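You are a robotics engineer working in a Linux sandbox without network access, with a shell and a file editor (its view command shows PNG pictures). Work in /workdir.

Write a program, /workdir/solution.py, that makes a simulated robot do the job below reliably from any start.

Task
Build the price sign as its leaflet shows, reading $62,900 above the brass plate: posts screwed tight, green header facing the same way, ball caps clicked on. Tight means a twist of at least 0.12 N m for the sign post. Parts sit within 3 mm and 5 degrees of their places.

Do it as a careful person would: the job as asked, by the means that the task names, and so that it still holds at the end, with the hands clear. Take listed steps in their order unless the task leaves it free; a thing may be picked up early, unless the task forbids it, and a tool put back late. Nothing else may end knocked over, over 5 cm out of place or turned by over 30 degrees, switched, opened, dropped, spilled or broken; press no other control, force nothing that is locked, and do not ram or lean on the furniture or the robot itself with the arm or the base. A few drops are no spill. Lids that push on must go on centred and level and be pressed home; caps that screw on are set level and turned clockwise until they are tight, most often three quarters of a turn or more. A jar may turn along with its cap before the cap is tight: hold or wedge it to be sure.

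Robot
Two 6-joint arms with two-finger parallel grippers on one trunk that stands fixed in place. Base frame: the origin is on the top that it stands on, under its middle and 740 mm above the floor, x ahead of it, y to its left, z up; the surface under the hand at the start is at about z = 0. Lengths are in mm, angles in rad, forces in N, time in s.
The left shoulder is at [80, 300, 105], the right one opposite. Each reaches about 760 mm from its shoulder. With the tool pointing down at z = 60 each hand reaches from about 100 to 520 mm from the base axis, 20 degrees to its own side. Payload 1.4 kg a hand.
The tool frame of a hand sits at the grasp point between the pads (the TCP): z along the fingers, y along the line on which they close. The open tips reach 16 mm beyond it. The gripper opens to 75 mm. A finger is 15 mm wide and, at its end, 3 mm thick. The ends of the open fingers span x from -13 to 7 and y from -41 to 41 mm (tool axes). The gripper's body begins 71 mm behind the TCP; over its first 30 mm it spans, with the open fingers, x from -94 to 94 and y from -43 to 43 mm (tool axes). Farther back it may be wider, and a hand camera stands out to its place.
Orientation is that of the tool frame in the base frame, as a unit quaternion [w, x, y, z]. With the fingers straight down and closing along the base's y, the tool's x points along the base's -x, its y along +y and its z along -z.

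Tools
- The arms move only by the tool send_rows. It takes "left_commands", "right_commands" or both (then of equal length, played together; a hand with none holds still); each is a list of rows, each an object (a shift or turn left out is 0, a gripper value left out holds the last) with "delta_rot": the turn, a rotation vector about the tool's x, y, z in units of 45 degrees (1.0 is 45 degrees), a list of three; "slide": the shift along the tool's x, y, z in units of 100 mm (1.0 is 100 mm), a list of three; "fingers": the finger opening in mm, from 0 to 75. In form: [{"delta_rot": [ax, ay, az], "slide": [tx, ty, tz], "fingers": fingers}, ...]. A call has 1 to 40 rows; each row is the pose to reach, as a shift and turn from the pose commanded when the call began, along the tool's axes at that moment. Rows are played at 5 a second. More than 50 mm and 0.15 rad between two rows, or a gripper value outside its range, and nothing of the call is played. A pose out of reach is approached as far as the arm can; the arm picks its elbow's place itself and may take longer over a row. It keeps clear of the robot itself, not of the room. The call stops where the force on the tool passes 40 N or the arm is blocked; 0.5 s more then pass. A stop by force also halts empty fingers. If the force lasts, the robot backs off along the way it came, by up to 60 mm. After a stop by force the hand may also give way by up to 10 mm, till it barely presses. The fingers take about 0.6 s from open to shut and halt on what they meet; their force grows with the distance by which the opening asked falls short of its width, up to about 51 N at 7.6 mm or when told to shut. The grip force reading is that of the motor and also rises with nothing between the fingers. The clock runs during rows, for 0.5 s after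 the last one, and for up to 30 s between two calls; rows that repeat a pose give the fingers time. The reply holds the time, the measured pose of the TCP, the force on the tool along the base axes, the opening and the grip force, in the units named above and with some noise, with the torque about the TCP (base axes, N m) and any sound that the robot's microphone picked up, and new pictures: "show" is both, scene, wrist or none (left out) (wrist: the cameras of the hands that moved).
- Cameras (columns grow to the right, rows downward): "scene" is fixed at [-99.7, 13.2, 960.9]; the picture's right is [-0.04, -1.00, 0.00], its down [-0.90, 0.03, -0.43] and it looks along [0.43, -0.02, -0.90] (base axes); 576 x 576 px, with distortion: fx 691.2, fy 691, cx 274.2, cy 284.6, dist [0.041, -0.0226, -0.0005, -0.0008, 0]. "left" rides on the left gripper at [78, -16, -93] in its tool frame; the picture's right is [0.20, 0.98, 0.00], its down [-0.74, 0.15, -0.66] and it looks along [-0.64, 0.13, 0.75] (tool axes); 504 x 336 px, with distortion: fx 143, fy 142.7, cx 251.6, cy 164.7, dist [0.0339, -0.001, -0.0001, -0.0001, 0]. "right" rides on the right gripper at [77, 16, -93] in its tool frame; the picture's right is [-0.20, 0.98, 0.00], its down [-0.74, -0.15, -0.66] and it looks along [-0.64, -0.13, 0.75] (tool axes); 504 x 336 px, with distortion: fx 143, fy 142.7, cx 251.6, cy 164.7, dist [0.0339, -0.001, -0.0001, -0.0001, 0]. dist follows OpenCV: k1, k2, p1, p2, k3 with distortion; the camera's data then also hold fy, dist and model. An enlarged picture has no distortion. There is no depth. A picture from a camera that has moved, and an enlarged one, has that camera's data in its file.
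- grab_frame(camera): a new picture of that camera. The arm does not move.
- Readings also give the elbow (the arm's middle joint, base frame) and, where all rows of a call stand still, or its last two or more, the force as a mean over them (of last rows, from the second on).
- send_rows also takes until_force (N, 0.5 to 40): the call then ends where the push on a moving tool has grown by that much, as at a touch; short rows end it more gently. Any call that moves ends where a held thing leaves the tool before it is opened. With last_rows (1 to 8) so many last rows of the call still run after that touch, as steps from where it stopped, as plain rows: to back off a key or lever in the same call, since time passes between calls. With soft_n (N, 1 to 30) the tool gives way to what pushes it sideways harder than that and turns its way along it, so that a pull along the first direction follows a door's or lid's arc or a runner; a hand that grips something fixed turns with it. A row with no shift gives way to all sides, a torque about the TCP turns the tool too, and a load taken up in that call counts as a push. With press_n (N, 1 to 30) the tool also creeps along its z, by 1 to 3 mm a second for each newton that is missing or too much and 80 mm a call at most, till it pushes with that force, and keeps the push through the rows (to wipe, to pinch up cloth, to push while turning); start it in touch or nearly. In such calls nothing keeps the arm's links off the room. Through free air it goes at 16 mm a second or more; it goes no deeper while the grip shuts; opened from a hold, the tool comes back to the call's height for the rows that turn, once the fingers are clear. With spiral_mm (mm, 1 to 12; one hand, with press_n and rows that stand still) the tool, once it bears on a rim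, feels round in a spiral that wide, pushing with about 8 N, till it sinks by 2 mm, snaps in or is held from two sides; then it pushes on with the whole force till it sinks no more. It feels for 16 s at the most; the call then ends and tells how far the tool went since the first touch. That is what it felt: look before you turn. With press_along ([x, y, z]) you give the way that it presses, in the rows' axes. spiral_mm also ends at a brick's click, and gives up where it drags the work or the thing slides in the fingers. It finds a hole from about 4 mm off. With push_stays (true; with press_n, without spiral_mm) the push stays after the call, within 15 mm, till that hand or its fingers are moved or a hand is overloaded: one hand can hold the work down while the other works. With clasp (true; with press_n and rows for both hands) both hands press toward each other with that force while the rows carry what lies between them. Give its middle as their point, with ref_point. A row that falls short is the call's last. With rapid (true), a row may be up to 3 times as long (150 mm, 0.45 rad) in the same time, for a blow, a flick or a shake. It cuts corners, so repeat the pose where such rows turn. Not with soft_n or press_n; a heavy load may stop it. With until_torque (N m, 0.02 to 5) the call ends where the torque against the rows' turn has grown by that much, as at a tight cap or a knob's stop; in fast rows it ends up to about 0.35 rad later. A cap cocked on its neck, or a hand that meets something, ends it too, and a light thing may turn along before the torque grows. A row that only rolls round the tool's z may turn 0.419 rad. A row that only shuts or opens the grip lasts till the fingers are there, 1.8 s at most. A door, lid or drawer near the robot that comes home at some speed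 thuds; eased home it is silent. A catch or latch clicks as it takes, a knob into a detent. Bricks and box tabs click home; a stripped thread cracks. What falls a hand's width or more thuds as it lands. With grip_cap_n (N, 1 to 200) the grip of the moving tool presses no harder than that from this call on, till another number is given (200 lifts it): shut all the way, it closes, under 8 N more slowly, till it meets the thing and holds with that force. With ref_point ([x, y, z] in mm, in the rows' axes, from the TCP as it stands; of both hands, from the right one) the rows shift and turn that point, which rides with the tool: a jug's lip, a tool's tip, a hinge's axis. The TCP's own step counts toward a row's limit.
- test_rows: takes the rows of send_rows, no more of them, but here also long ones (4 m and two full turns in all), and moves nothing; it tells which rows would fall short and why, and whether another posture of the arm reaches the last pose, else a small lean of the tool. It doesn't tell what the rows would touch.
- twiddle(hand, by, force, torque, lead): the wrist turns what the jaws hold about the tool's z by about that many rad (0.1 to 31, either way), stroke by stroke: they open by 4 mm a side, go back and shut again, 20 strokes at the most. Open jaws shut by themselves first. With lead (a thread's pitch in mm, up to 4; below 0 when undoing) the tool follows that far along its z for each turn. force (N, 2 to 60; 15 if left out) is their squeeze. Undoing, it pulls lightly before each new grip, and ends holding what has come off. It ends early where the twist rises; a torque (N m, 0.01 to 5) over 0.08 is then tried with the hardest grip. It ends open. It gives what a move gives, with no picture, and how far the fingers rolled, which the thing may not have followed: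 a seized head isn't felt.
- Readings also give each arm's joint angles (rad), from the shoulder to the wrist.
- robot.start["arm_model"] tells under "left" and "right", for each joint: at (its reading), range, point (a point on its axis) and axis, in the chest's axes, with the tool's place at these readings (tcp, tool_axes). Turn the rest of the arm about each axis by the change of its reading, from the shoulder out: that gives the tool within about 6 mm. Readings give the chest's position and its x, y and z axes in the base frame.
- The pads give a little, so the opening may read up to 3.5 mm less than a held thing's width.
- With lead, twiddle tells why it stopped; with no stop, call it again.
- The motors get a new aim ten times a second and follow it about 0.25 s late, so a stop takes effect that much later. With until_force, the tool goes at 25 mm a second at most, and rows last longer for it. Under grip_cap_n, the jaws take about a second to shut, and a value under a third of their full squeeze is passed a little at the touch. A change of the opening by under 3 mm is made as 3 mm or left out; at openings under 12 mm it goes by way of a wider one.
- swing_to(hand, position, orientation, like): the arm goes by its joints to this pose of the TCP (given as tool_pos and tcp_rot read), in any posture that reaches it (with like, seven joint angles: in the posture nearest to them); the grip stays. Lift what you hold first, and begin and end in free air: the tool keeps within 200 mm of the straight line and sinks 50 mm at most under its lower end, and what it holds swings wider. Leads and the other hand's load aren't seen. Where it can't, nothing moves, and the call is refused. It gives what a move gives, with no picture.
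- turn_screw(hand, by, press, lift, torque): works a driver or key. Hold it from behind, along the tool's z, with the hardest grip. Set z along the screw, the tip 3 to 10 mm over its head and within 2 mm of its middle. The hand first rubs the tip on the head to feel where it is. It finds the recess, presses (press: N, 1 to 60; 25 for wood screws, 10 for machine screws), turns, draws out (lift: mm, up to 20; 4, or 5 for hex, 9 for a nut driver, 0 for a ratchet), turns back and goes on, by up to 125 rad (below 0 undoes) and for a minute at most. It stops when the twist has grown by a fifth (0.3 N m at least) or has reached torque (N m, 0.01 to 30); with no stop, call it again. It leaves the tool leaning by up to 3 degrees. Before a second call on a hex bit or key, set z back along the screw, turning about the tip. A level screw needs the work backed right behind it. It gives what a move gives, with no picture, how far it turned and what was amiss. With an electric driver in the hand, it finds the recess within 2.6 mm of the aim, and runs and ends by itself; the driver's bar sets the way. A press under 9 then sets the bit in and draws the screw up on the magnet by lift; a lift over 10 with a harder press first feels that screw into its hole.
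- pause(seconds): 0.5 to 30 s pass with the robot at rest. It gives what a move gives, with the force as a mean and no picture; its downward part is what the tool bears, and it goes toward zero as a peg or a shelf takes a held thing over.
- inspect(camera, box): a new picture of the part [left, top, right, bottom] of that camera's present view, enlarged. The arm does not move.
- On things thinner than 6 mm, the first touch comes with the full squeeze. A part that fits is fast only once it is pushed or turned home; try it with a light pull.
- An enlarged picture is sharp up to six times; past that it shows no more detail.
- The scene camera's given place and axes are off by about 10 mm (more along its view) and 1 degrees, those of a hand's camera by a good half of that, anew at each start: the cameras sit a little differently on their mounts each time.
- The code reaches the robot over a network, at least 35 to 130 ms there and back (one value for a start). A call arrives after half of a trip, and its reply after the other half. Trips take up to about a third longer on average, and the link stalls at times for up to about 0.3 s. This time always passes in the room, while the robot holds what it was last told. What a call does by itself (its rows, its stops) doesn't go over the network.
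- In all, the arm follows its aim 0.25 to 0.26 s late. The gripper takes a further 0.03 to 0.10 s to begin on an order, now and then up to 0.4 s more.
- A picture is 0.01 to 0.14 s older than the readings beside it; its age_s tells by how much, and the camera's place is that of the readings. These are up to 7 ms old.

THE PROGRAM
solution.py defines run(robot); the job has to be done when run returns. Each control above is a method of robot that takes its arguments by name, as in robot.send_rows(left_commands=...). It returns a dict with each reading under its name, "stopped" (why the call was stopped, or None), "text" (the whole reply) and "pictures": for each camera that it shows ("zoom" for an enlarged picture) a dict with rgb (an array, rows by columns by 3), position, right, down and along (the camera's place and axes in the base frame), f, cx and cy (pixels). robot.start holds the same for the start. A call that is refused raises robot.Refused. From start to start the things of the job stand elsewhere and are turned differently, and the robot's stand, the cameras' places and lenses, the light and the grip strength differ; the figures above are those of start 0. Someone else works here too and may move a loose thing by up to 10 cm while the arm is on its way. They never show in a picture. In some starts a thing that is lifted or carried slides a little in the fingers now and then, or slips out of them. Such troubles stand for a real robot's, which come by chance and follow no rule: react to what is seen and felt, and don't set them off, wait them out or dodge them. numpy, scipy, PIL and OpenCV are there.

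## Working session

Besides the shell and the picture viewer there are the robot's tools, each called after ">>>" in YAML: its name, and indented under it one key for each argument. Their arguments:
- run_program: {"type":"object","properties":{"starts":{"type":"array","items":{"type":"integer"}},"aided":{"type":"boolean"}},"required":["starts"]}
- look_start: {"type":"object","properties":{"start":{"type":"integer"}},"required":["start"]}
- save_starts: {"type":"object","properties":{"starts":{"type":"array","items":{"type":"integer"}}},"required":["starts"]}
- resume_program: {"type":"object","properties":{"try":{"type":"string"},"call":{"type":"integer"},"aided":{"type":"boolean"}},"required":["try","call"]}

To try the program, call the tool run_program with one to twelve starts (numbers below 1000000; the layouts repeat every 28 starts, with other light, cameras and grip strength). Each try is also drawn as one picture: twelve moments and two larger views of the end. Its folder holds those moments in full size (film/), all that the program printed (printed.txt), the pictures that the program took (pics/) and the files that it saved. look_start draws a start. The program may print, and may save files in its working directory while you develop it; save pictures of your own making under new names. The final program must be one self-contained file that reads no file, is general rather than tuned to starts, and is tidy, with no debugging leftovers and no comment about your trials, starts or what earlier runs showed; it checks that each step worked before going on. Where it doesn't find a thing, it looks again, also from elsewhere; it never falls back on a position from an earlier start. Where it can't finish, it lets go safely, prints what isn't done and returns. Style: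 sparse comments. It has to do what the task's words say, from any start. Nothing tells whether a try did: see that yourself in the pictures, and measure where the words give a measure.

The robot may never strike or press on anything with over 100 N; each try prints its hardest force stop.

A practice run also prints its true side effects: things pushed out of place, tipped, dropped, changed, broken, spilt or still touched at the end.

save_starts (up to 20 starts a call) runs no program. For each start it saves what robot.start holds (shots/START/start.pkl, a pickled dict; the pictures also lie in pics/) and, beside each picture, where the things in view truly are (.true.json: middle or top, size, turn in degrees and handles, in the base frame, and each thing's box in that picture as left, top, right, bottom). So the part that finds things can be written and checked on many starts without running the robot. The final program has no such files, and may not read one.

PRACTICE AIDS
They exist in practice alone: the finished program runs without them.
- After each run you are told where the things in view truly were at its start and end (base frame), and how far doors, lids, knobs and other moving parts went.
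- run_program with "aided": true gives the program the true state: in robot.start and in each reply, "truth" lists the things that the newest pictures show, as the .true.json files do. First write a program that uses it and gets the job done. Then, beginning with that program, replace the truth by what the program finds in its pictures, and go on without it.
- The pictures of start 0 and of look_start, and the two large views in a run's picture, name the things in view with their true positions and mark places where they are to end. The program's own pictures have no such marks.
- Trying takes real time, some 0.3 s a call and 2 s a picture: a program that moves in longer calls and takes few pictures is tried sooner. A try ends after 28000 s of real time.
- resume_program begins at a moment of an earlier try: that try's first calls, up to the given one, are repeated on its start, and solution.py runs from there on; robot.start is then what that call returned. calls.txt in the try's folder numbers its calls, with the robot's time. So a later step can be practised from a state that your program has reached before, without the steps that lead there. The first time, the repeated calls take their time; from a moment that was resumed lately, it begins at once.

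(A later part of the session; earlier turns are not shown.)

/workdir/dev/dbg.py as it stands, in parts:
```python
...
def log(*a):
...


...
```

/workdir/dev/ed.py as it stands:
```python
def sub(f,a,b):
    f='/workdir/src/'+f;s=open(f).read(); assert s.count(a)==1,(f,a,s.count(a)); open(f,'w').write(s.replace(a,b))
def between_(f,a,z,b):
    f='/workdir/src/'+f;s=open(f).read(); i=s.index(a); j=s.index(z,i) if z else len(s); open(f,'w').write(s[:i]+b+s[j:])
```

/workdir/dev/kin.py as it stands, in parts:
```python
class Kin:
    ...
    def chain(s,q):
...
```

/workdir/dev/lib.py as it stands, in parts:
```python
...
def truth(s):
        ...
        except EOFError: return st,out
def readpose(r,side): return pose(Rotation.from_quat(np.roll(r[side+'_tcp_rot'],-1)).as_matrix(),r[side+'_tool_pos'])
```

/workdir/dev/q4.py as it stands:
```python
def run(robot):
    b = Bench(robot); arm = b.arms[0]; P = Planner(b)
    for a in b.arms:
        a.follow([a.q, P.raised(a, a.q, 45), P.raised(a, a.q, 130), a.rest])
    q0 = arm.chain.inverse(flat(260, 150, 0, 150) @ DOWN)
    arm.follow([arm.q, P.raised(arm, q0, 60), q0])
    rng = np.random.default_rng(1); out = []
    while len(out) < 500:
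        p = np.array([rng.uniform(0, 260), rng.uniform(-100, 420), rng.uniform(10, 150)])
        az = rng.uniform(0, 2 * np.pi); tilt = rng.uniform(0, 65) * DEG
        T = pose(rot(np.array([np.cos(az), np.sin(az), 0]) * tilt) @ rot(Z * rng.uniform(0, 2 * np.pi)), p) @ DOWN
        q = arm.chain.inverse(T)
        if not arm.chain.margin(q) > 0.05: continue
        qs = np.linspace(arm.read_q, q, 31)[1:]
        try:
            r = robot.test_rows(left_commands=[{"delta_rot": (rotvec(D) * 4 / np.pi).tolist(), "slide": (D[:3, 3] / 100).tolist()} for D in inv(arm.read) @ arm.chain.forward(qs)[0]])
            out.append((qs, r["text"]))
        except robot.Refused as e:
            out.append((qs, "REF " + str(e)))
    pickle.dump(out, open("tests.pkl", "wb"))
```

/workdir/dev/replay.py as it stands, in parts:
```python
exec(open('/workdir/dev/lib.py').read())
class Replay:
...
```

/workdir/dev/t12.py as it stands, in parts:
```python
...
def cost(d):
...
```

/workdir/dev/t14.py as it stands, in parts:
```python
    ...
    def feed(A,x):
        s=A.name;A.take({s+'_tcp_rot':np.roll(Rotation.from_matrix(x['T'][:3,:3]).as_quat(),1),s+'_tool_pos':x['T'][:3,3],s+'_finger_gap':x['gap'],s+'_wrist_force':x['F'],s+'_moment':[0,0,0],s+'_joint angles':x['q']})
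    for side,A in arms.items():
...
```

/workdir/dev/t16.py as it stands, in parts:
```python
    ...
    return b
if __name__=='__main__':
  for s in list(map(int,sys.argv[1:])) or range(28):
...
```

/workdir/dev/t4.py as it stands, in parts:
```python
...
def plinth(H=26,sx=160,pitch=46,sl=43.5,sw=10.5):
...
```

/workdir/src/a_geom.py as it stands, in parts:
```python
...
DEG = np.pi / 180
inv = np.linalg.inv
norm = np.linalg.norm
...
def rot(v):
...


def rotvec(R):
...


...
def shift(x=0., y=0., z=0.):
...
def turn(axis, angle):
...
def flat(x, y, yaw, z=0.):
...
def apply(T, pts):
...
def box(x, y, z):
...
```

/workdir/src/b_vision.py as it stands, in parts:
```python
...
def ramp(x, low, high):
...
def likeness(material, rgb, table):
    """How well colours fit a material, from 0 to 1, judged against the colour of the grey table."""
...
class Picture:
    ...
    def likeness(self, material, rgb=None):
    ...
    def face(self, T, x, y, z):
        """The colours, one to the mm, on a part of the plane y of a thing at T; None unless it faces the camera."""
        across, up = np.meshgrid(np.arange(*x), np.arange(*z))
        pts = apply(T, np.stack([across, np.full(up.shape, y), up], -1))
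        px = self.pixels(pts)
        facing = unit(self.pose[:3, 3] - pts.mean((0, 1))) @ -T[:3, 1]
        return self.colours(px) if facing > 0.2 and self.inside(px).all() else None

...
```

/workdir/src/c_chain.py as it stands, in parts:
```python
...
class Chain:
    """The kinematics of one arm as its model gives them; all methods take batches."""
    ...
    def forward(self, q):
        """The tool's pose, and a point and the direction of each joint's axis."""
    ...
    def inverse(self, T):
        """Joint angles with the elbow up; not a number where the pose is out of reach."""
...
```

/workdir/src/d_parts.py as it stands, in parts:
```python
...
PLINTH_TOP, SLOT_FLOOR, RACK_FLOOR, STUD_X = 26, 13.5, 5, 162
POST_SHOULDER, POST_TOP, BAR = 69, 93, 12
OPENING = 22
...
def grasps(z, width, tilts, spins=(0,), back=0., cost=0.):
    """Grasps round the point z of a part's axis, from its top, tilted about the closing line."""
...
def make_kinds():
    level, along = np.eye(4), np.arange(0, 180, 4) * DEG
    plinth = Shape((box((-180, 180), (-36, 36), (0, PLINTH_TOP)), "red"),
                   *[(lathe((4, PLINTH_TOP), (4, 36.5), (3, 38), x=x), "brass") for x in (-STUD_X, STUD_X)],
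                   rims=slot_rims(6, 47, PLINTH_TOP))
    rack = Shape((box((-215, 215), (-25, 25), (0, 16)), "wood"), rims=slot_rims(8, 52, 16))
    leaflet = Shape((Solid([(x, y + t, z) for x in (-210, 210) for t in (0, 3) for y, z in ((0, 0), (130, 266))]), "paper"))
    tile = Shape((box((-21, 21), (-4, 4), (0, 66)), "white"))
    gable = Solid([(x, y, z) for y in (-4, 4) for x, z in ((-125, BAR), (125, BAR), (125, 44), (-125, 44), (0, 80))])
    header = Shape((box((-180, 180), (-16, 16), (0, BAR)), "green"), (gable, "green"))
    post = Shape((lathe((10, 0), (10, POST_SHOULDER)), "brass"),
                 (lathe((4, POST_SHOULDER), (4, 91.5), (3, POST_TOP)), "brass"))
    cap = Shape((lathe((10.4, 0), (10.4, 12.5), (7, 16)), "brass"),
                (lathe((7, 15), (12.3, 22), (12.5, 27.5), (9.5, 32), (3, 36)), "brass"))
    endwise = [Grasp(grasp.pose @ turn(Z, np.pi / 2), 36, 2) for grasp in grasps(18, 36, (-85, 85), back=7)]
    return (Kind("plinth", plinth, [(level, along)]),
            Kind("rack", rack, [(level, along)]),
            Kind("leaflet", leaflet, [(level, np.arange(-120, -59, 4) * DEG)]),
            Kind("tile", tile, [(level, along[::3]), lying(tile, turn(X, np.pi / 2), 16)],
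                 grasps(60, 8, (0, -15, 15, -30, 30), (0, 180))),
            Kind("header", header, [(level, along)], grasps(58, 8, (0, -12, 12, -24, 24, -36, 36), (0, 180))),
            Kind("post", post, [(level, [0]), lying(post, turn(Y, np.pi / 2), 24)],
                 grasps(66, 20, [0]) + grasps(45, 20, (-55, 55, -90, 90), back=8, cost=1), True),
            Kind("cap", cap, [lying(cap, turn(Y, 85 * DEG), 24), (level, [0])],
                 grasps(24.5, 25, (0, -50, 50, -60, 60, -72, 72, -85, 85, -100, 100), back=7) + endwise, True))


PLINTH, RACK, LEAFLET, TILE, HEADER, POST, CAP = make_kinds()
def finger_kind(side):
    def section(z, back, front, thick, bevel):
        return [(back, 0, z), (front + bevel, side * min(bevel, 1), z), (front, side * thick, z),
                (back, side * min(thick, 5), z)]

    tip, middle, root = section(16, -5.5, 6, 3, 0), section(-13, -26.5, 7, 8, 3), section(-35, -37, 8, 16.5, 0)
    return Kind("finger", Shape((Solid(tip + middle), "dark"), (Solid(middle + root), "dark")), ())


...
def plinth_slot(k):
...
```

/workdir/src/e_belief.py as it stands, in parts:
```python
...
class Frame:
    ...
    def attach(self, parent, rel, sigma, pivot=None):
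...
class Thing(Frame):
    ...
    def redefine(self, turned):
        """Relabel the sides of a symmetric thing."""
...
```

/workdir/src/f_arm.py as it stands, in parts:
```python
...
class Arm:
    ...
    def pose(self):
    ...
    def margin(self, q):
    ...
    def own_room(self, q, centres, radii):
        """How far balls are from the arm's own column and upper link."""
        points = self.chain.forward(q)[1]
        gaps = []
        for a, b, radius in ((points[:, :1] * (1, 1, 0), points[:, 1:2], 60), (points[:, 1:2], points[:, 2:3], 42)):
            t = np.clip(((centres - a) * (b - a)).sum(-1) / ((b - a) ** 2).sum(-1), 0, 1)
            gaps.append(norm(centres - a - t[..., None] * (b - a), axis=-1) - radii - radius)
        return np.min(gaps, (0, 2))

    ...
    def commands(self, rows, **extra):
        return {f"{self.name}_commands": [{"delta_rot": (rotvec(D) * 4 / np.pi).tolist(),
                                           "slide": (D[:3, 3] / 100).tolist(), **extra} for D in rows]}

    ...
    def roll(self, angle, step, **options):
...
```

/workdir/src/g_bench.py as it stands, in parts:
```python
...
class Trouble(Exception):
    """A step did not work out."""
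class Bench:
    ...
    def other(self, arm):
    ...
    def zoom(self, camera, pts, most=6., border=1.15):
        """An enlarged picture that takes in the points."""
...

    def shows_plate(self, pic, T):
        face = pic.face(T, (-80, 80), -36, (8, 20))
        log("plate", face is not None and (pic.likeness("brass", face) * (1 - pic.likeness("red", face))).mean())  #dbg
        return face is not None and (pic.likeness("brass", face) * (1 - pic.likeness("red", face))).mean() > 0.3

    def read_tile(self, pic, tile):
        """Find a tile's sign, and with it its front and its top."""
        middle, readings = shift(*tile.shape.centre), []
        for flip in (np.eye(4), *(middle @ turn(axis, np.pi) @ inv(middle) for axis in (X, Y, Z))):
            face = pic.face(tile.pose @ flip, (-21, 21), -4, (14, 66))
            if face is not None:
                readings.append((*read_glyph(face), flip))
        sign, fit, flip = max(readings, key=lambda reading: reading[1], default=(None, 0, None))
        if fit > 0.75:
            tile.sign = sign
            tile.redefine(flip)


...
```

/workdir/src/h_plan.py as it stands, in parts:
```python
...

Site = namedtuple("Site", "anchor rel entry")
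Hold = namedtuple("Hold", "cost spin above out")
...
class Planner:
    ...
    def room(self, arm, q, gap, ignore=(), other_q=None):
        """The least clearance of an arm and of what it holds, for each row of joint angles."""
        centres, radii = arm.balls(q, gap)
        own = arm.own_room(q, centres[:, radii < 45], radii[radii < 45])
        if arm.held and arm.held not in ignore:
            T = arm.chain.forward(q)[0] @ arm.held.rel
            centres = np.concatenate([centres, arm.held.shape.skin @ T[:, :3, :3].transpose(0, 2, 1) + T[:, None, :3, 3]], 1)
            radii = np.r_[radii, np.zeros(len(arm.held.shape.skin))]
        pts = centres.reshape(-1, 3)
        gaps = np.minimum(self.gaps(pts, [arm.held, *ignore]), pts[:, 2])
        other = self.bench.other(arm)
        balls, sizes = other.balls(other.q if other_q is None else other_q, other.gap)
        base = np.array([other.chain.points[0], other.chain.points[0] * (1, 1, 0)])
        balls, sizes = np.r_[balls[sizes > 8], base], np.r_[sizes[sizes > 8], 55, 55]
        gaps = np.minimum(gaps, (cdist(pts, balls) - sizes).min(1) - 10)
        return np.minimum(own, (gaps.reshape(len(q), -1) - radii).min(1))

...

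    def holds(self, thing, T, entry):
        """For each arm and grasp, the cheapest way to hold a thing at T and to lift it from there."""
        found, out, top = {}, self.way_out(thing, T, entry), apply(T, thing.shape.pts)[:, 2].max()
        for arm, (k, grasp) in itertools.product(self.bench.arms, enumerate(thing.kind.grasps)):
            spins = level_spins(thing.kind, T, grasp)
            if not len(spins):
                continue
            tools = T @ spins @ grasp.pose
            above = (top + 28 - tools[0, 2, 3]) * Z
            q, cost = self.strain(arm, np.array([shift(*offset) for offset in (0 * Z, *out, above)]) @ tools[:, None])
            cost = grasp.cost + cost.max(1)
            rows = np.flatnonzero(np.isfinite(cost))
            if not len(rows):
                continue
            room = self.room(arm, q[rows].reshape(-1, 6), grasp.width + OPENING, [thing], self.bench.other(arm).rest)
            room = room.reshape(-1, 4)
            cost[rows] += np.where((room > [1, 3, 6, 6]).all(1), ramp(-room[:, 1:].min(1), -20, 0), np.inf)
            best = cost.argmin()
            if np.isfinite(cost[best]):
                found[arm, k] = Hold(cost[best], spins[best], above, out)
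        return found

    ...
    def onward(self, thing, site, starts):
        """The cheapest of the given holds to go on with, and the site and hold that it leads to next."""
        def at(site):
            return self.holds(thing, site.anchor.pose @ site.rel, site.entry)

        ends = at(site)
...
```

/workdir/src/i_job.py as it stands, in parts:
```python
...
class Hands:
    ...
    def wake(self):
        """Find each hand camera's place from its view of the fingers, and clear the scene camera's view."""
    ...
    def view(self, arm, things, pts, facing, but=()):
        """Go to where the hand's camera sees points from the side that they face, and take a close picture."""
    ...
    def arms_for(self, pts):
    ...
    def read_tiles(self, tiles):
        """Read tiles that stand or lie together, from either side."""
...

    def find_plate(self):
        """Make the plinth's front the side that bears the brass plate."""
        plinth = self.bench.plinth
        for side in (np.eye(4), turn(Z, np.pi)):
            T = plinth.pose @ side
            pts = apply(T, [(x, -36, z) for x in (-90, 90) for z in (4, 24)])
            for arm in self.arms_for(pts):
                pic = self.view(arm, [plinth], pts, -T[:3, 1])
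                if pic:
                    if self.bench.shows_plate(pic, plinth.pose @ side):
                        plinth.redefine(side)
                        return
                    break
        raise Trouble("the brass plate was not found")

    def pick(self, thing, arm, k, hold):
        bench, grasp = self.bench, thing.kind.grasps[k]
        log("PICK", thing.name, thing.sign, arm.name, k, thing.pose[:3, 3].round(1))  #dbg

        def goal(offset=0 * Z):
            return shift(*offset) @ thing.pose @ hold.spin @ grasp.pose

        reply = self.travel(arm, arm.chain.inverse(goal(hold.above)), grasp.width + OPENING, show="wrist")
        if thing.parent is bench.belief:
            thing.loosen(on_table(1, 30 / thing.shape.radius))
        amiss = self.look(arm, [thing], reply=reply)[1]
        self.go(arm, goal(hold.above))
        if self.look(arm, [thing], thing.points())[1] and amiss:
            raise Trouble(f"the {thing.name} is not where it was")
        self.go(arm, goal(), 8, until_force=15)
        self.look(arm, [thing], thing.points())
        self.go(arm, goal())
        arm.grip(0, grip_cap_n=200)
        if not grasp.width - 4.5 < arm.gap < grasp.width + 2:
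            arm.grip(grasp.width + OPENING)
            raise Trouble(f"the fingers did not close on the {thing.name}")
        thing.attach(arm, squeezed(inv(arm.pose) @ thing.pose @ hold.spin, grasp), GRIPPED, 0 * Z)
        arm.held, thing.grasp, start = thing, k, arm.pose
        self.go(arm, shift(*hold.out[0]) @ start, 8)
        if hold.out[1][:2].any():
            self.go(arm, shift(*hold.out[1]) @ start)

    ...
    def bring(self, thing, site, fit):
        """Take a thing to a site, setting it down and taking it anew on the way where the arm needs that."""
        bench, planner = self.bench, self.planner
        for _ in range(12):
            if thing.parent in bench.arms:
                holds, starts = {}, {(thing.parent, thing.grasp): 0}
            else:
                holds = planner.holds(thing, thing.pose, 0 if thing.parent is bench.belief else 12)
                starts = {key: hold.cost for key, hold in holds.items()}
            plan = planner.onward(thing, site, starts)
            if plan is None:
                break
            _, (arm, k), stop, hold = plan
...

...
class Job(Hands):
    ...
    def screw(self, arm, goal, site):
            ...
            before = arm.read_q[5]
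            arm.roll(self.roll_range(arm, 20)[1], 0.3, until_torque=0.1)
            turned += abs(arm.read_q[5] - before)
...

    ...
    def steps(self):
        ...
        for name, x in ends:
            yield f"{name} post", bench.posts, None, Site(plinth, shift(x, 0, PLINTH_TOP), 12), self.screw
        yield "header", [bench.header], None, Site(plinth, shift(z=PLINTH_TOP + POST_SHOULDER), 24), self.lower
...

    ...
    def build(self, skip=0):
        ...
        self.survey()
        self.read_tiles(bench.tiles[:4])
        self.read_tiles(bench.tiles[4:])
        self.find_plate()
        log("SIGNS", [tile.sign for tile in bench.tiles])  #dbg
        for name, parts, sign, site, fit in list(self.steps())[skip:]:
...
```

>>> run_program:
  starts: [7,1,10]

```text
start 7: the program ran to its end; ended at 12 s after 12 calls; force stops 0; side effects: none; picture: runs/014_start7/film.png
truly, at the start (base frame, mm): sign plinth middle [233.0, -5.0, 19.0], turned -86.0 degrees; zero tile middle [342.0, 165.0, 38.0], turned -88.0 degrees; nine tile middle [344.0, 113.0, 38.0], turned -88.0 degrees; dollar tile middle [348.0, 9.0, 38.0], turned -88.0 degrees; two tile middle [349.0, -43.0, 38.0], turned -88.0 degrees; zero tile middle [351.0, -95.0, 38.0], turned -88.0 degrees; six tile middle [355.0, -198.0, 38.0], turned -88.0 degrees; sign header middle [428.0, -29.0, 40.0], turned -90.0 degrees; sign post middle [260.0, 276.0, 47.0], turned -59.0 degrees; sign post middle [419.0, -241.0, 47.0], turned -101.0 degrees; ball cap middle [101.0, 75.0, 12.0], turned -91.0 degrees; ball cap middle [407.0, -299.0, 12.0], turned 150.0 degrees; three tile middle [353.0, -147.0, 38.0], turned -88.0 degrees; light bulb middle [420.0, 462.0, 38.0],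 turned -90.0 degrees; light bulb middle [420.0, 510.0, 38.0], turned -90.0 degrees; bulb block middle [420.0, 510.0, 9.0], turned -90.0 degrees
truly, at the end (base frame, mm): sign plinth middle [233.0, -5.0, 19.0], turned -86.0 degrees; zero tile middle [342.0, 165.0, 38.0], turned -88.0 degrees; nine tile middle [344.0, 113.0, 38.0], turned -88.0 degrees; dollar tile middle [348.0, 9.0, 38.0], turned -88.0 degrees; two tile middle [349.0, -43.0, 38.0], turned -88.0 degrees; zero tile middle [351.0, -95.0, 38.0], turned -88.0 degrees; six tile middle [355.0, -198.0, 38.0], turned -88.0 degrees; sign header middle [428.0, -29.0, 40.0], turned -90.0 degrees; sign post middle [260.0, 276.0, 47.0], turned -59.0 degrees; sign post middle [419.0, -241.0, 47.0], turned -101.0 degrees; ball cap middle [101.0, 75.0, 12.0], turned -91.0 degrees; ball cap middle [407.0, -299.0, 12.0], turned 150.0 degrees; reflector middle [285.0, 485.0, 20.0], turned -90.0 degrees; lamp pan middle [305.0, 710.0, 15.0], turned -90.0 degrees; light bulb middle [420.0, 558.0, 38.0], turned -90.0 degrees; light bulb middle [420.0, 510.0, 38.0], turned -90.0 degrees
Traceback (most recent call last):
  File "solution.py", line 1727, in run
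    Job(Recorder(robot)).build(SKIP)
    ~~~~~~~~~~~~~~~~~~~~~~~~~~^^^^^^
  File "solution.py", line 1658, in build
    self.find_plate()
    ~~~~~~~~~~~~~~~^^
  File "solution.py", line 1461, in find_plate
    raise Trouble("the brass plate was not found")
<run_path>.Trouble: the brass plate was not found

start 1: the program ran to its end; ended at 11 s after 12 calls; force stops 0; side effects: none; picture: runs/014_start1/film.png
truly, at the start (base frame, mm): sign plinth middle [197.0, 20.0, 19.0], turned 96.0 degrees; zero tile middle [372.0, 190.0, 38.0], turned -87.0 degrees; nine tile middle [375.0, 138.0, 38.0], turned -87.0 degrees; dollar tile middle [380.0, 34.0, 38.0], turned -87.0 degrees; two tile middle [383.0, -18.0, 38.0], turned -87.0 degrees; zero tile middle [385.0, -70.0, 38.0], turned -87.0 degrees; six tile middle [391.0, -173.0, 38.0], turned -87.0 degrees; sign header middle [452.0, 5.0, 40.0], turned -90.0 degrees; sign post middle [286.0, 195.0, 47.0], turned -65.0 degrees; sign post middle [399.0, -250.0, 47.0], turned -106.0 degrees; ball cap middle [506.0, 197.0, 12.0], turned -91.0 degrees; ball cap middle [293.0, -59.0, 12.0], turned -166.0 degrees; light bulb middle [420.0, 462.0, 38.0], turned -90.0 degrees; three tile middle [388.0, -121.0, 38.0], turned -87.0 degrees; five tile middle [377.0, 86.0, 38.0], turned -87.0 degrees; light bulb middle [420.0, 510.0, 38.0], turned -90.0 degrees
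truly, at the end (base frame, mm): sign plinth middle [197.0, 20.0, 19.0], turned 96.0 degrees; zero tile middle [372.0, 190.0, 38.0], turned -87.0 degrees; nine tile middle [375.0, 138.0, 38.0], turned -87.0 degrees; dollar tile middle [380.0, 34.0, 38.0], turned -87.0 degrees; two tile middle [383.0, -18.0, 38.0], turned -87.0 degrees; zero tile middle [385.0, -70.0, 38.0], turned -87.0 degrees; six tile middle [391.0, -173.0, 38.0], turned -87.0 degrees; sign header middle [452.0, 5.0, 40.0], turned -90.0 degrees; sign post middle [286.0, 195.0, 47.0], turned -65.0 degrees; sign post middle [399.0, -250.0, 47.0], turned -106.0 degrees; ball cap middle [506.0, 197.0, 12.0], turned -91.0 degrees; ball cap middle [293.0, -59.0, 12.0], turned -166.0 degrees; reflector middle [285.0, 485.0, 20.0], turned -90.0 degrees; lamp pan middle [305.0, 710.0, 15.0], turned -90.0 degrees; light bulb middle [420.0, 558.0, 38.0], turned -90.0 degrees; light bulb middle [420.0, 510.0, 38.0], turned -90.0 degrees
Traceback (most recent call last):
  File "solution.py", line 1727, in run
    Job(Recorder(robot)).build(SKIP)
    ~~~~~~~~~~~~~~~~~~~~~~~~~~^^^^^^
  File "solution.py", line 1658, in build
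    self.find_plate()
    ~~~~~~~~~~~~~~~^^
  File "solution.py", line 1461, in find_plate
    raise Trouble("the brass plate was not found")
<run_path>.Trouble: the brass plate was not found

start 10: the program ran to its end; ended at 11 s after 12 calls; force stops 0; side effects: none; picture: runs/014_start10/film.png
truly, at the start (base frame, mm): sign plinth middle [251.0, 39.0, 19.0], turned -90.0 degrees; zero tile middle [394.0, 174.0, 38.0], turned -97.0 degrees; nine tile middle [388.0, 123.0, 38.0], turned -97.0 degrees; dollar tile middle [375.0, 20.0, 38.0], turned -97.0 degrees; two tile middle [369.0, -32.0, 38.0], turned -97.0 degrees; zero tile middle [363.0, -84.0, 38.0], turned -97.0 degrees; six tile middle [350.0, -187.0, 38.0], turned -97.0 degrees; sign header middle [459.0, 40.0, 40.0], turned 89.0 degrees; sign post middle [362.0, 253.0, 47.0], turned -121.0 degrees; sign post middle [301.0, -310.0, 47.0], turned -58.0 degrees; ball cap middle [127.0, 63.0, 12.0], turned 92.0 degrees; ball cap middle [483.0, -292.0, 12.0], turned -117.0 degrees; light bulb middle [420.0, 462.0, 38.0], turned -90.0 degrees; three tile middle [356.0, -135.0, 38.0], turned -97.0 degrees; light bulb middle [420.0, 510.0, 38.0], turned -90.0 degrees; five tile middle [382.0, 71.0, 38.0], turned -97.0 degrees
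truly, at the end (base frame, mm): sign plinth middle [251.0, 39.0, 19.0], turned -90.0 degrees; zero tile middle [394.0, 174.0, 38.0], turned -97.0 degrees; nine tile middle [388.0, 123.0, 38.0], turned -97.0 degrees; dollar tile middle [375.0, 20.0, 38.0], turned -97.0 degrees; two tile middle [369.0, -32.0, 38.0], turned -97.0 degrees; zero tile middle [363.0, -84.0, 38.0], turned -97.0 degrees; six tile middle [350.0, -187.0, 38.0], turned -97.0 degrees; sign header middle [459.0, 40.0, 40.0], turned 89.0 degrees; sign post middle [362.0, 253.0, 47.0], turned -121.0 degrees; sign post middle [301.0, -310.0, 47.0], turned -58.0 degrees; ball cap middle [127.0, 63.0, 12.0], turned 92.0 degrees; ball cap middle [483.0, -292.0, 12.0], turned -117.0 degrees; reflector middle [285.0, 485.0, 20.0], turned -90.0 degrees; lamp pan middle [305.0, 710.0, 15.0], turned -90.0 degrees; light bulb middle [420.0, 558.0, 38.0], turned -90.0 degrees; light bulb middle [420.0, 510.0, 38.0], turned -90.0 degrees
Traceback (most recent call last):
  File "solution.py", line 1727, in run
    Job(Recorder(robot)).build(SKIP)
    ~~~~~~~~~~~~~~~~~~~~~~~~~~^^^^^^
  File "solution.py", line 1658, in build
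    self.find_plate()
    ~~~~~~~~~~~~~~~^^
  File "solution.py", line 1461, in find_plate
    raise Trouble("the brass plate was not found")
<run_path>.Trouble: the brass plate was not found
```

```bash
cd /workdir && cat dev/t16.py | head -20; python3 - <<'E'
exec(open('/workdir/dev/ed.py').read())
sub('d_parts.py','''"dark"),
                            *[(box((10, 110), (s * 190, s * 410), (0, 22)), "dark") for s in (-1, 1)]), ())''','''"dark")), ())''')
between_('f_arm.py','''        """How far balls are from the arm's own''','            t = np.clip','''        """How far balls are from the arm's own upper link, column and foot plate."""
        points = self.chain.forward(q)[1]
        foot, gaps = points[:, :1] * (1, 1, 0), []
        for a, b, radius in ((points[:, 1:2], points[:, 2:3], 42), (foot, points[:, 1:2], 60),
                             (foot + 20 * X - 85 * Y, foot + 20 * X + 85 * Y, 35)):
''')
sub('h_plan.py','np.minimum(own, (gaps','np.minimum(4 * own, (gaps')
E
cat > dev/fake.py <<'E'
exec(open('/workdir/dev/lib.py').read())
import traceback
class Fake:
    class Refused(Exception): pass
    def __init__(s,n):
        s.start=pickle.load(open(f'/workdir/shots/{n}/start.pkl','rb'));s.r={k:v for k,v in s.start.items() if k.startswith(('left_','right_'))}
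        s.T={a:readpose(s.start,a) for a in('left','right')};s.ch={a:Chain(s.start,a) for a in s.T};s.t=0;s.hard=0;s.width=0
    def test_rows(s,**k): return {'text':'ok'}
    def send_rows(s,**k):
        a='left' if 'left_commands' in k else 'right';rows=k[a+'_commands'];assert 1<=len(rows)<=40,len(rows)
        P=np.eye(4)
        for r in rows:
            D=pose(rot(np.array(r['delta_rot'])*np.pi/4),np.array(r['slide'])*100)
            v=rotvec(inv(P)@D);pure=norm(D[:3,3])<1e-9 and norm(v[:2])<1e-9
            assert norm(D[:3,3]-P[:3,3])<50 and norm(v)<(0.419 if pure else 0.15),(D,P,v);P=D
            q=s.ch[a].inverse(s.T[a]@D);assert s.ch[a].margin(q)>-0.01,('limit',q)
        s.T[a]=s.T[a]@D;s.t+=len(rows)/5+.6;st=None
        if 'fingers' in r: s.r[a+'_finger_gap']=max(r['fingers'],s.width)if r['fingers']==0 else r['fingers']
        if k.get('until_torque',0)>.15:
            s.hard+=1
            if s.hard%5==0: st='torque'
        s.r[a+'_tool_pos']=s.T[a][:3,3];s.r[a+'_tcp_rot']=np.roll(Rotation.from_matrix(s.T[a][:3,:3]).as_quat(),1);s.r[a+'_joint angles']=np.insert(q,2,0)
        return dict(s.r,stopped=st,text='',pictures={},clock=s.t)
def place(b,n):
    tr=truth(n);g=lambda nm:[t for t in tr if t['name']==nm]
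    F=lambda t:flat(*t['centre'][:2],t['yaw']*DEG)
    b.plinth.attach(b.belief,F(g('sign plinth')[0]),0);b.header.attach(b.belief,F(g('sign header')[0]),0)
    d=g('dollar tile')[0];b.rack.attach(b.belief,F(d)@shift(26),0)
    for t,o in zip(b.posts,g('sign post')): t.attach(b.belief,F(o),0)
    for t,o in zip(b.caps,g('ball cap')):
        T=turn(Z,CAPYAW(o))@CAP.rests[0][0];T=shift(*(np.r_[o['centre'][:2],0]-apply(T,CAP.shape.centre)*[1,1,0]))@T;t.attach(b.belief,T,0)
    h=g('sign header')[0];yaw=h['yaw']*DEG;yaw=yaw if np.sin(yaw)<0 else yaw+np.pi
    b.leaflet.attach(b.belief,flat(*h['centre'][:2],yaw)@shift(100,85),0)
    for t,c in zip(b.tiles,'095$2036'): t.sign=None;t.true=c
    assert all(t.located for t in b.things),[t.name for t in b.things if not t.located]
def simulate(n,seed=0):
    global CAPYAW
    rng=np.random.default_rng(n+100*seed);CAPYAW=lambda o:rng.uniform(0,6.3)
    R=Fake(n);J=Job(R);b=J.bench;place(b,n);ev=[]
    b.shoot=lambda c,r=None:c.lens;b.zoom=lambda c,*a,**k:c.lens;b.observe=lambda *a,**k:{};b.search=b.forget_moved=lambda p:None
    b.read_tile=lambda p,t:setattr(t,'sign',t.true)
    truey=b.plinth.pose[:3,1].copy()
    if b.plinth.pose[1,0]>0: b.plinth.redefine(turn(Z,np.pi))
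    b.shows_plate=lambda p,T:T[:3,1]@truey>0
    pick=J.pick
    def p2(t,arm,k,h): R.width=t.kind.grasps[k].width;ev.append(f'{t.name[0]}{arm.name[0].upper()}{k}');pick(t,arm,k,h)
    J.pick=p2
    t0=time.time()
    try: J.build()
    except Exception as e: print(n,'EXC',repr(e)[:200],traceback.format_exc().split('\n')[-5:-3] if not isinstance(e,Trouble) else '')
    print(n,' '.join(ev),'sim',round(R.t),'cpu',round(time.time()-t0),flush=True)
    return J
if __name__=='__main__':
    for n in eval(sys.argv[1]): simulate(n)
E
(python3 dev/fake.py "range(0,28,2)" > v/f0.txt 2>&1 &  python3 dev/fake.py "range(1,28,2)" > v/f1.txt 2>&1; wait); cat v/f0.txt v/f1.txt | cut -c1-200
```

```text
exec(open('dev/lib.py').read())
class Fake:
    def __init__(s,st): s.start=st
def world(s):
    st=pickle.load(open(f'shots/{s}/start.pkl','rb'));b=Bench(Fake(st));tr=truth(s);B=b.belief
    g=lambda n:[x for x in tr if n in x['name']]
    fl=lambda x:flat(*x['centre'][:2],x['yaw']*DEG)
    b.plinth.attach(B,fl(g('plinth')[0]),0);b.header.attach(B,fl(g('header')[0]),0)
    d,t=g('dollar')[0],g('two')[0]
    b.rack.attach(B,flat(*(np.array(d['centre'])+t['centre'])[:2]/2,d['yaw']*DEG),0)
    b.leaflet.attach(B,flat(530,0,-90*DEG),0)
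    for p,x in zip(b.posts,g('sign post')): p.attach(B,fl(x),0)
    for p,x in zip(b.caps,g('ball cap')):
        r=CAP.rests[0][0];c=apply(r,CAP.shape.centre);p.attach(B,flat(*x['centre'][:2],np.random.uniform(0,7))@shift(-c[0],-c[1])@r,0)
    for a in b.arms:
        a.read_q=a.rest.copy();a.load=a.loads(a.rest)
    return b
if __name__=='__main__':
  for s in list(map(int,sys.argv[1:])) or range(28):
    b=world(s);P=Planner(b);t0=time.time();out=[]
right cap no way was found to bring the cap to its place
right cap no way was found to bring the cap to its place
right cap no way was found to bring the cap to its place
0 tL1 tR5 tR6 tL1 tR6 tL3 pL0 pR0 hR10 cL2 sim 475 cpu 5
left cap no way was found to bring the cap to its place
left cap no way was found to bring the cap to its place
left cap no way was found to bring the cap to its place
2 tL1 tR6 tR6 tL0 tR5 tL1 pL0 pR0 hL3 sim 436 cpu 8
4 tL1 tR6 tL1 tL1 tR6 tL3 pL0 pR0 hR10 cL5 cL4 cR3 sim 519 cpu 7
right cap no way was found to bring the cap to its place
right cap no way was found to bring the cap to its place
right cap no way was found to bring the cap to its place
6 tL1 tR5 tR6 tL3 tR6 tL1 tR6 pL0 pR0 hL5 cR5 sim 525 cpu 11
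header there is no clear way for the arm
8 tR6 tR5 tR5 tR8 tR0 tR5 tR0 tL5 pR0 pL0 hR10 hL10 cR7 cL5 sim 629 cpu 14
10 tL1 tR6 tR6 tL0 tR5 tL1 pL0 pR0 hL2 hL3 cL7 cR5 sim 514 cpu 10
right cap no way was found to bring the cap to its place
right cap no way was found to bring the cap to its place
right cap no way was found to bring the cap to its place
12 tR6 tR0 tR6 tR0 tL5 tL5 tR6 tR1 pR0 pL0 hL9 hL10 cR5 sim 536 cpu 10
14 EXC Trouble('the brass plate was not found') 
14  sim 43 cpu 0
16 EXC Trouble('the brass plate was not found') 
16  sim 31 cpu 0
18 tR6 tR5 tR5 tR5 tL1 tR5 pL0 pR0 hR7 hR10 cL2 cR8 cL3 sim 532 cpu 9
right cap no way was found to bring the cap to its place
right cap no way was found to bring the cap to its place
right cap no way was found to bring the cap to its place
20 tR6 tR5 tR5 tL1 tR5 tR6 pL1 pR0 hR10 cL3 sim 465 cpu 7
22 EXC Trouble('the brass plate was not found') 
22  sim 33 cpu 0
24 EXC AssertionError(('limit', array([1.36,  nan,  nan,  nan, 1.59,  nan]))) ['  File "/workdir/dev/fake.py", line 16, in send_rows', "    q=s.ch[a].inverse(s.T[a]@D);assert s.ch[a].margin(q)>-0.01,(
24 tR5 tR0 tR0 tR2 tR6 tR0 tR6 tR0 tR0 pR0 pL1 sim 376 cpu 9
right cap no way was found to bring the cap to its place
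right cap no way was found to bring the cap to its place
right cap no way was found to bring the cap to its place
26 tR5 tR5 tR5 tL1 tR5 tR6 pL0 pR0 hR10 cL2 cR5 sim 473 cpu 10
left cap no way was found to bring the cap to its place
left cap no way was found to bring the cap to its place
left cap no way was found to bring the cap to its place
1 tR6 tR0 tR0 tR6 tR0 tL5 tL5 tR6 tR1 pR0 pL0 hL3 hL10 sim 589 cpu 13
3 tR6 tR6 tR6 tL1 tR5 tL1 pL0 pR0 hR10 cL7 cR1 cR5 sim 504 cpu 7
right cap no way was found to bring the cap to its place
right cap no way was found to bring the cap to its place
right cap no way was found to bring the cap to its place
5 tL1 tR6 tR6 tL1 tR6 tL1 pL0 pR0 hL3 cL5 sim 458 cpu 9
7 tL1 tR6 tR6 tL1 tR5 tL1 pL0 pR0 hR10 cL9 cL3 cR5 sim 506 cpu 8
9 tL0 tR0 tR0 tR6 tR0 tL5 tL5 tL1 tL5 pR0 pL0 hR2 hR3 cR11 cR3 cL7 sim 625 cpu 13
11 tL1 tR0 tR0 tR6 tL5 tL5 tL5 tL1 tL5 pR0 pL0 hR2 hL10 cR2 cL9 cR1 sim 669 cpu 13
left cap there is no clear way for the arm
right cap no way was found to bring the cap to its place
right cap no way was found to bring the cap to its place
right cap no way was found to bring the cap to its place
13 tL0 tR6 tL1 tL0 tR5 tL1 pL0 pR0 hL7 hL3 cR4 cL3 sim 535 cpu 16
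15 EXC Trouble('the brass plate was not found') 
15  sim 42 cpu 0
17 tL0 tR8 tL1 tL0 tR6 tL0 pL0 pR0 hL10 hL11 cL7 cR5 sim 512 cpu 8
19 tL1 tR0 tR0 tR6 tR1 tL7 tL5 tL1 tL0 pR0 pL0 hL3 hR3 cR5 cL2 sim 611 cpu 11
21 EXC Trouble('the brass plate was not found') 
21  sim 32 cpu 0
23 tL0 tL6 tR0 tR6 tR0 tL5 tL5 tL1 tL5 pR0 pL0 hR0 hR3 cR2 cL5 sim 610 cpu 10
25 tL1 tR0 tR0 tR6 tR0 tL0 tR1 tL7 tR5 tR1 pR0 pL0 hR3 cR5 cL7 cR1 sim 657 cpu 12
27 tL1 tR6 tR6 tL0 tR5 tL1 pL0 pR0 hR10 cL5 cR4 sim 486 cpu 6
```

```bash
cd /workdir && cat > dev/t23.py <<'E'
__name__='x';exec(open('/workdir/dev/fake.py').read())
CAPYAW=lambda o:0
for n in eval(sys.argv[1]):
    R=Fake(n);J=Job(R);b=J.bench;place(b,n);P=J.planner;b.zoom=lambda c,*a,**k:c.lens;b.observe=lambda *a,**k:{};J.wake()
    for k,t in enumerate([0,1,3,4,5,7]): b.tiles[t].attach(b.plinth,plinth_slot(k),0)
    for p,s in zip(b.posts,(-1,1)): p.attach(b.plinth,shift(s*162,0,26),0)
    b.header.attach(b.plinth,shift(z=95),0)
    for cap in b.caps:
        c=apply(cap.pose,CAP.shape.centre)*[1,1,0];out=[]
        for yaw in np.arange(0,360,45)*DEG:
            T=turn(Z,yaw)@CAP.rests[0][0];T=shift(*(c-apply(T,CAP.shape.centre)*[1,1,0]))@T;cap.attach(b.belief,T,0)
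            h=P.holds(cap,T,0);st={k:v.cost for k,v in h.items()}
            pl=[P.onward(cap,Site(b.plinth,shift(s*162,0,107),12),st) for s in (-1,1)] if len(sys.argv)>2 else []
            out.append(f"{len(h)}"+''.join('-' if p is None else 'd' if p[2].entry else 'r' for p in pl))
        if len(sys.argv)>2 or min(int(o) for o in out)<2: print(n,c[:2].round(),*out)
    e=[sorted(f'{a.name[0]}{k}' for a,k in P.holds(cap,b.plinth.pose@shift(s*162,0,107),12)) for s in (-1,1)]
    if min(map(len,e))<5: print(n,'ends',e)
E
python3 dev/t23.py "range(28)" 2>&1 | tail -40
```

```text
0 [ 173. -299.] 1 1 1 1 0 1 1 2
0 ends [['l1', 'l2', 'l3', 'l4', 'l5', 'l6', 'l7', 'l8', 'r1', 'r3'], ['l1', 'l3', 'r1', 'r3']]
1 ends [['l1', 'l3', 'r1', 'r2', 'r3', 'r4', 'r5', 'r6', 'r7', 'r8'], ['l1', 'l3', 'r1', 'r3']]
2 [ 235. -221.] 6 1 1 0 6 1 4 2
3 [ 375. -409.] 5 7 9 7 7 3 4 1
3 ends [['r1', 'r3'], ['l1', 'l3', 'r1', 'r2', 'r3', 'r4', 'r5', 'r6', 'r7']]
5 [67. 69.] 7 6 3 4 3 1 3 5
6 [ 151. -140.] 2 2 10 4 8 2 5 1
6 ends [['l1', 'l2', 'l3', 'l4', 'l5', 'l6', 'l7', 'r1', 'r2', 'r3', 'r5'], ['l3']]
11 ends [['l1', 'l2', 'l3', 'l4', 'l5', 'l6', 'l7', 'r1', 'r2', 'r3', 'r4', 'r5', 'r6', 'r7', 'r8'], ['r1', 'r3']]
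12 [119. 217.] 3 0 0 0 0 0 0 0
14 ends [['l1', 'l2', 'l3', 'l4', 'l5', 'l6', 'l7', 'l8', 'r1', 'r3'], ['l1', 'l3']]
15 [64. 81.] 2 5 1 7 3 3 1 5
15 ends [['l1', 'l2', 'l3', 'l4', 'l5', 'l6', 'l7', 'r1', 'r3'], ['l1', 'l3']]
16 [ 200. -295.] 3 1 10 5 2 1 5 4
16 ends [['l1', 'l3', 'l5', 'r1', 'r3'], ['l1', 'l3', 'r1', 'r3']]
18 [ 428. -384.] 4 5 9 5 6 3 4 1
18 ends [['l1', 'l2', 'l3', 'l4', 'l5', 'l6', 'l7', 'r1', 'r3'], ['l1', 'l3', 'r1']]
20 [ 147. -307.] 0 0 0 0 0 0 0 0
21 [ 220. -377.] 6 8 9 4 3 2 4 1
21 ends [['l1', 'l2', 'l3', 'l4', 'l5', 'l6', 'l7', 'r1', 'r3'], ['l1', 'l3']]
22 [227. 280.] 6 3 5 3 3 1 6 5
22 [ 447. -298.] 1 0 1 4 3 4 1 1
22 ends [['r1', 'r3'], ['l1', 'l3', 'r1', 'r2', 'r3', 'r5']]
24 ends [['l1', 'l3'], ['l1', 'l2', 'l3', 'l4', 'l5', 'l6', 'l7', 'l8', 'r1', 'r3']]
25 ends [['l1', 'l3', 'r1', 'r2', 'r3', 'r4', 'r5', 'r6', 'r7'], ['l1', 'r1', 'r3']]
26 [ 220. -409.] 7 10 7 4 6 2 5 1
26 ends [['l1', 'l2', 'l3', 'l4', 'l5', 'l6', 'l7', 'l8', 'r1', 'r3'], ['l1', 'l3', 'r1']]
```

```bash
cd /workdir && python3 - <<'E'
exec(open('/workdir/dev/ed.py').read())
sub('f_arm.py','''((points[:, 1:2], points[:, 2:3], 42), (foot, points[:, 1:2], 60),
                             (foot + 20 * X - 85 * Y, foot + 20 * X + 85 * Y, 35)):''','''((points[:, 1:2], points[:, 2:3], 38), (foot, points[:, 1:2], 52),
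                             (foot + 20 * X - 85 * Y, foot + 20 * X + 85 * Y, 28)):''')
sub('h_plan.py','np.minimum(4 * own, (gaps','np.minimum(2 * own, (gaps')
sub('h_plan.py','''        base = np.array([other.chain.points[0], other.chain.points[0] * (1, 1, 0)])
        balls, sizes = np.r_[balls[sizes > 8], base], np.r_[sizes[sizes > 8], 55, 55]
        gaps = np.minimum(gaps, (cdist(pts, balls) - sizes).min(1) - 10)
''','''        column = other.chain.points[0] * [(1, 1, 1), (1, 1, 0.3)]
        balls, sizes = np.r_[balls[sizes > 8], column], np.r_[sizes[sizes > 8], 50, 50]
        gaps = np.minimum(gaps, (cdist(pts, balls) - sizes).min(1))
''')
sub('h_plan.py','''Site = namedtuple("Site", "anchor rel entry")''','''Site = namedtuple("Site", "anchor rel entry grasps", defaults=[None])''')
sub('h_plan.py','''    def holds(self, thing, T, entry):
        """For each arm and grasp, the cheapest way to hold a thing at T and to lift it from there."""
''','''    def holds(self, thing, T, entry, allowed=None, askew=False):
        """For each arm and grasp, the cheapest way to hold a thing at T and to lift it from there.

        A lying cap may be approached askew: it swings into line as the fingers close on its ball.
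        """
''')
sub('h_plan.py','''            if not len(spins):
                continue
            tools = T @ spins @ grasp.pose
''','''            if not len(spins) or (allowed and k not in allowed):
                continue
            slants = np.array([0, -16, 16, -32, 32] if askew and thing.kind is CAP and T[2, 2] < 0.5 else [0]) * DEG
            swings = [shift(z=BALL) @ turn(T[2, :3], slant) @ shift(z=-BALL) for slant in slants]
            spins, slants = np.concatenate([swing @ spins for swing in swings]), np.repeat(slants, len(spins))
            tools = T @ spins @ grasp.pose
''')
sub('h_plan.py','cost = grasp.cost + cost.max(1)','cost = grasp.cost + cost.max(1) + 8 * np.abs(slants)')
sub('h_plan.py','''np.where((room > [1, 3, 6, 6]).all(1), ramp(-room[:, 1:].min(1), -20, 0), np.inf)''','''np.where((room > [1, 3, 6, 6]).all(1), 3 * ramp(-room[:, 1:].min(1), -25, 0) ** 2, np.inf)''')
sub('h_plan.py','site.rel, site.entry)\n','site.rel, site.entry, site.grasps)\n')
sub('d_parts.py','POST_SHOULDER, POST_TOP, BAR = 69, 93, 12','POST_SHOULDER, POST_TOP, BAR, BALL = 69, 93, 12, 24.5')
sub('d_parts.py','''grasps(24.5, 25, (0, -50, 50, -60, 60, -72, 72, -85, 85, -100, 100), back=7) + endwise''','''grasps(BALL, 25, [s * tilt for tilt in (15, 32, 50, 60, 72, 85, 100, 115) for s in (-1, 1)], back=7)
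                 + endwise''')
sub('i_job.py','0 if thing.parent is bench.belief else 12)','0 if thing.parent is bench.belief else 12, askew=True)')
sub('i_job.py','PLINTH_TOP), 12), self.screw','PLINTH_TOP), 12, [0]), self.screw')
between_('i_job.py','    def find_plate','    def pick','''    def find_plate(self):
        """Make the plinth's front the side that bears the brass plate."""
        bench, plinth = self.bench, self.bench.plinth

        def plate():
            return apply(plinth.pose, [(x, -36, z) for x in (-50, 50) for z in (4, 24)])

        if bench.shows_plate(bench.zoom(bench.scene, plate())):
            return
        for _ in range(2):
            plinth.redefine(turn(Z, np.pi))
            for arm in self.arms_for(plate()):
                pic = self.view(arm, [plinth], plate(), -plinth.pose[:3, 1])
                if pic and bench.shows_plate(pic):
                    return
        raise Trouble("the brass plate was not found")

''')
between_('g_bench.py','    def shows_plate','    def read_tile','''    def shows_plate(self, pic):
        face = pic.face(self.plinth.pose, (-45, 45), -36, (4, 24))
        log("plate", face is not None and (pic.likeness("brass", face) * (1 - pic.likeness("red", face))).mean())  #dbg
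        return face is not None and (pic.likeness("brass", face) * (1 - pic.likeness("red", face))).mean() > 0.25

''')
sub('b_vision.py','facing > 0.2','facing > 0.12')
sub('i_job.py','''        self.read_tiles(bench.tiles[:4])
        self.read_tiles(bench.tiles[4:])
        self.find_plate()
''','''        self.find_plate()
        self.read_tiles(bench.tiles[:4])
        self.read_tiles(bench.tiles[4:])
''')
E
sed -i 's/b.shows_plate=lambda p,T:T\[:3,1\]@truey>0/b.shows_plate=lambda p:b.plinth.pose[:3,1]@truey>0/' dev/fake.py; sed -i 's/P.holds(cap,T,0)/P.holds(cap,T,0,askew=True)/' dev/t23.py
python3 dev/t23.py "range(28)" 2>&1 | tail -40 | cut -c1-150;(python3 dev/fake.py "range(0,28,2)" > v/f0.txt 2>&1 &  python3 dev/fake.py "range(1,28,2)" > v/f1.txt 2>&1; wait); cat v/f0.txt v/f1.txt | cut -c1-200 | uniq
```

```text
0 [ 173. -299.] 4 1 3 3 2 1 3 4
12 [119. 217.] 4 2 2 1 1 1 0 2
15 ends [['l0', 'l1', 'l10', 'l2', 'l3', 'l4', 'l5', 'l6', 'l7', 'l8', 'l9', 'r0', 'r1', 'r2', 'r3', 'r4', 'r6'], ['l4', 'l6', 'r0', 'r2']]
20 [ 147. -307.] 0 0 0 0 0 0 1 0
24 ends [['l4', 'l6', 'r0', 'r2'], ['l0', 'l1', 'l10', 'l11', 'l2', 'l3', 'l4', 'l5', 'l6', 'l7', 'l8', 'l9', 'r0', 'r1', 'r2', 'r4', 'r6']]
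right cap no way was found to bring the cap to its place
0 tL1 tR5 tR6 tL1 tR6 tL3 pL0 pR0 hR10 cL5 sim 456 cpu 9
left cap no way was found to bring the cap to its place
2 tL1 tR6 tR6 tL0 tR5 tL1 pL0 pR0 hL3 sim 434 cpu 10
4 tL1 tR6 tR6 tL1 tR6 tL3 pL0 pR0 hR10 cL8 cR5 sim 482 cpu 7
6 tL1 tR5 tR6 tL3 tR6 tL1 tR6 pL0 pR0 hL5 cR8 cL6 sim 559 cpu 8
8 tR6 tR0 tR5 tR8 tR0 tR5 tR0 tL5 pR0 pL0 hR10 hL10 cR10 cL8 sim 600 cpu 12
10 tL1 tR6 tR6 tL0 tR5 tL1 pL0 pR0 hL2 hL3 cL10 cR8 sim 509 cpu 11
right cap no way was found to bring the cap to its place
12 tR6 tR0 tR6 tR0 tL5 tL5 tR6 tR1 pR0 pL0 hL9 hL10 cR8 sim 530 cpu 13
right cap no way was found to bring the cap to its place
14 tL1 tR5 tL1 tL1 tR5 tL3 pL0 pR0 hL3 cL8 sim 449 cpu 10
right cap no way was found to bring the cap to its place
16 tR6 tR6 tR6 tL0 tL1 tR5 pL0 pR0 hR7 hR10 cL5 sim 463 cpu 12
right cap no way was found to bring the cap to its place
18 tR6 tR5 tR5 tL1 tL1 tR5 pL0 pR0 hR7 hR10 cL5 sim 456 cpu 11
right cap no way was found to bring the cap to its place
20 tR6 tR5 tR5 tL1 tR5 tR6 pL1 pL0 pR0 hR10 cL6 sim 476 cpu 7
left cap no way was found to bring the cap to its place
22 tL0 tR6 tR6 tL0 tR5 tL3 pL0 pR0 hR3 hR10 sim 457 cpu 11
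left post no way was found to bring the post to its place
24 tR5 tR0 tR0 tR2 tR6 tR0 tR6 tR0 tR0 sim 317 cpu 8
26 tR5 tR5 tR5 tL1 tR5 tR6 pL0 pR0 hR10 cL5 cR6 sim 465 cpu 6
1 tR6 tR0 tR0 tR6 tR0 tL5 tL5 tR6 tR1 pR0 pL0 hL3 hL10 cR9 cL5 cL0 sim 653 cpu 13
3 tR6 tR6 tR6 tL1 tR5 tL1 pL0 pR0 hR10 cL17 cL4 cR8 sim 490 cpu 8
5 tL1 tR6 tR6 tL1 tR6 tL1 pL0 pR0 hL3 cL8 cR4 sim 486 cpu 6
7 tL1 tR6 tR6 tL1 tR5 tL1 pL0 pR0 hR10 cL17 cL6 cR8 sim 504 cpu 7
9 tL0 tR0 tR0 tR6 tR0 tL5 tL5 tL1 tL5 pR0 pL0 hR2 hR3 cR11 cL10 sim 617 cpu 12
right cap no way was found to bring the cap to its place
11 tL1 tR0 tR0 tR6 tL5 tL5 tL5 tL1 tL5 pR0 pL0 hR2 hL10 cR5 sim 590 cpu 15
13 tL0 tR6 tL1 tL0 tR5 tL1 pL0 pR0 hL7 hL3 cL10 cR8 sim 514 cpu 8
right cap no way was found to bring the cap to its place
15 tL0 tR5 tL1 tL1 tR5 tL3 pL0 pR0 hL8 hL3 cL14 cL8 sim 495 cpu 13
17 tL0 tL3 tL1 tL0 tR6 tL0 pL0 pR0 hL10 hL11 cL10 cR8 sim 492 cpu 9
19 tL1 tR0 tR0 tR6 tR1 tL7 tL5 tL1 tL0 pR0 pL0 hL3 hR3 cR8 cL5 sim 624 cpu 12
right cap no way was found to bring the cap to its place
21 tR6 tR6 tR5 tL1 tR5 tL1 pL0 pR0 hR1 hR10 cL10 sim 473 cpu 12
23 tL0 tL6 tR0 tR6 tR0 tL5 tL5 tL1 tL5 pR0 pL0 hR0 hR3 cR5 cL8 sim 619 cpu 11
25 tL1 tR0 tR0 tR6 tR0 tL0 tR1 tL7 tR5 tR1 pR0 pL0 hR3 cR8 cL4 sim 623 cpu 10
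27 tL1 tR6 tR6 tL0 tR5 tL1 pL0 pR0 hR10 cL8 cR7 sim 480 cpu 6
```

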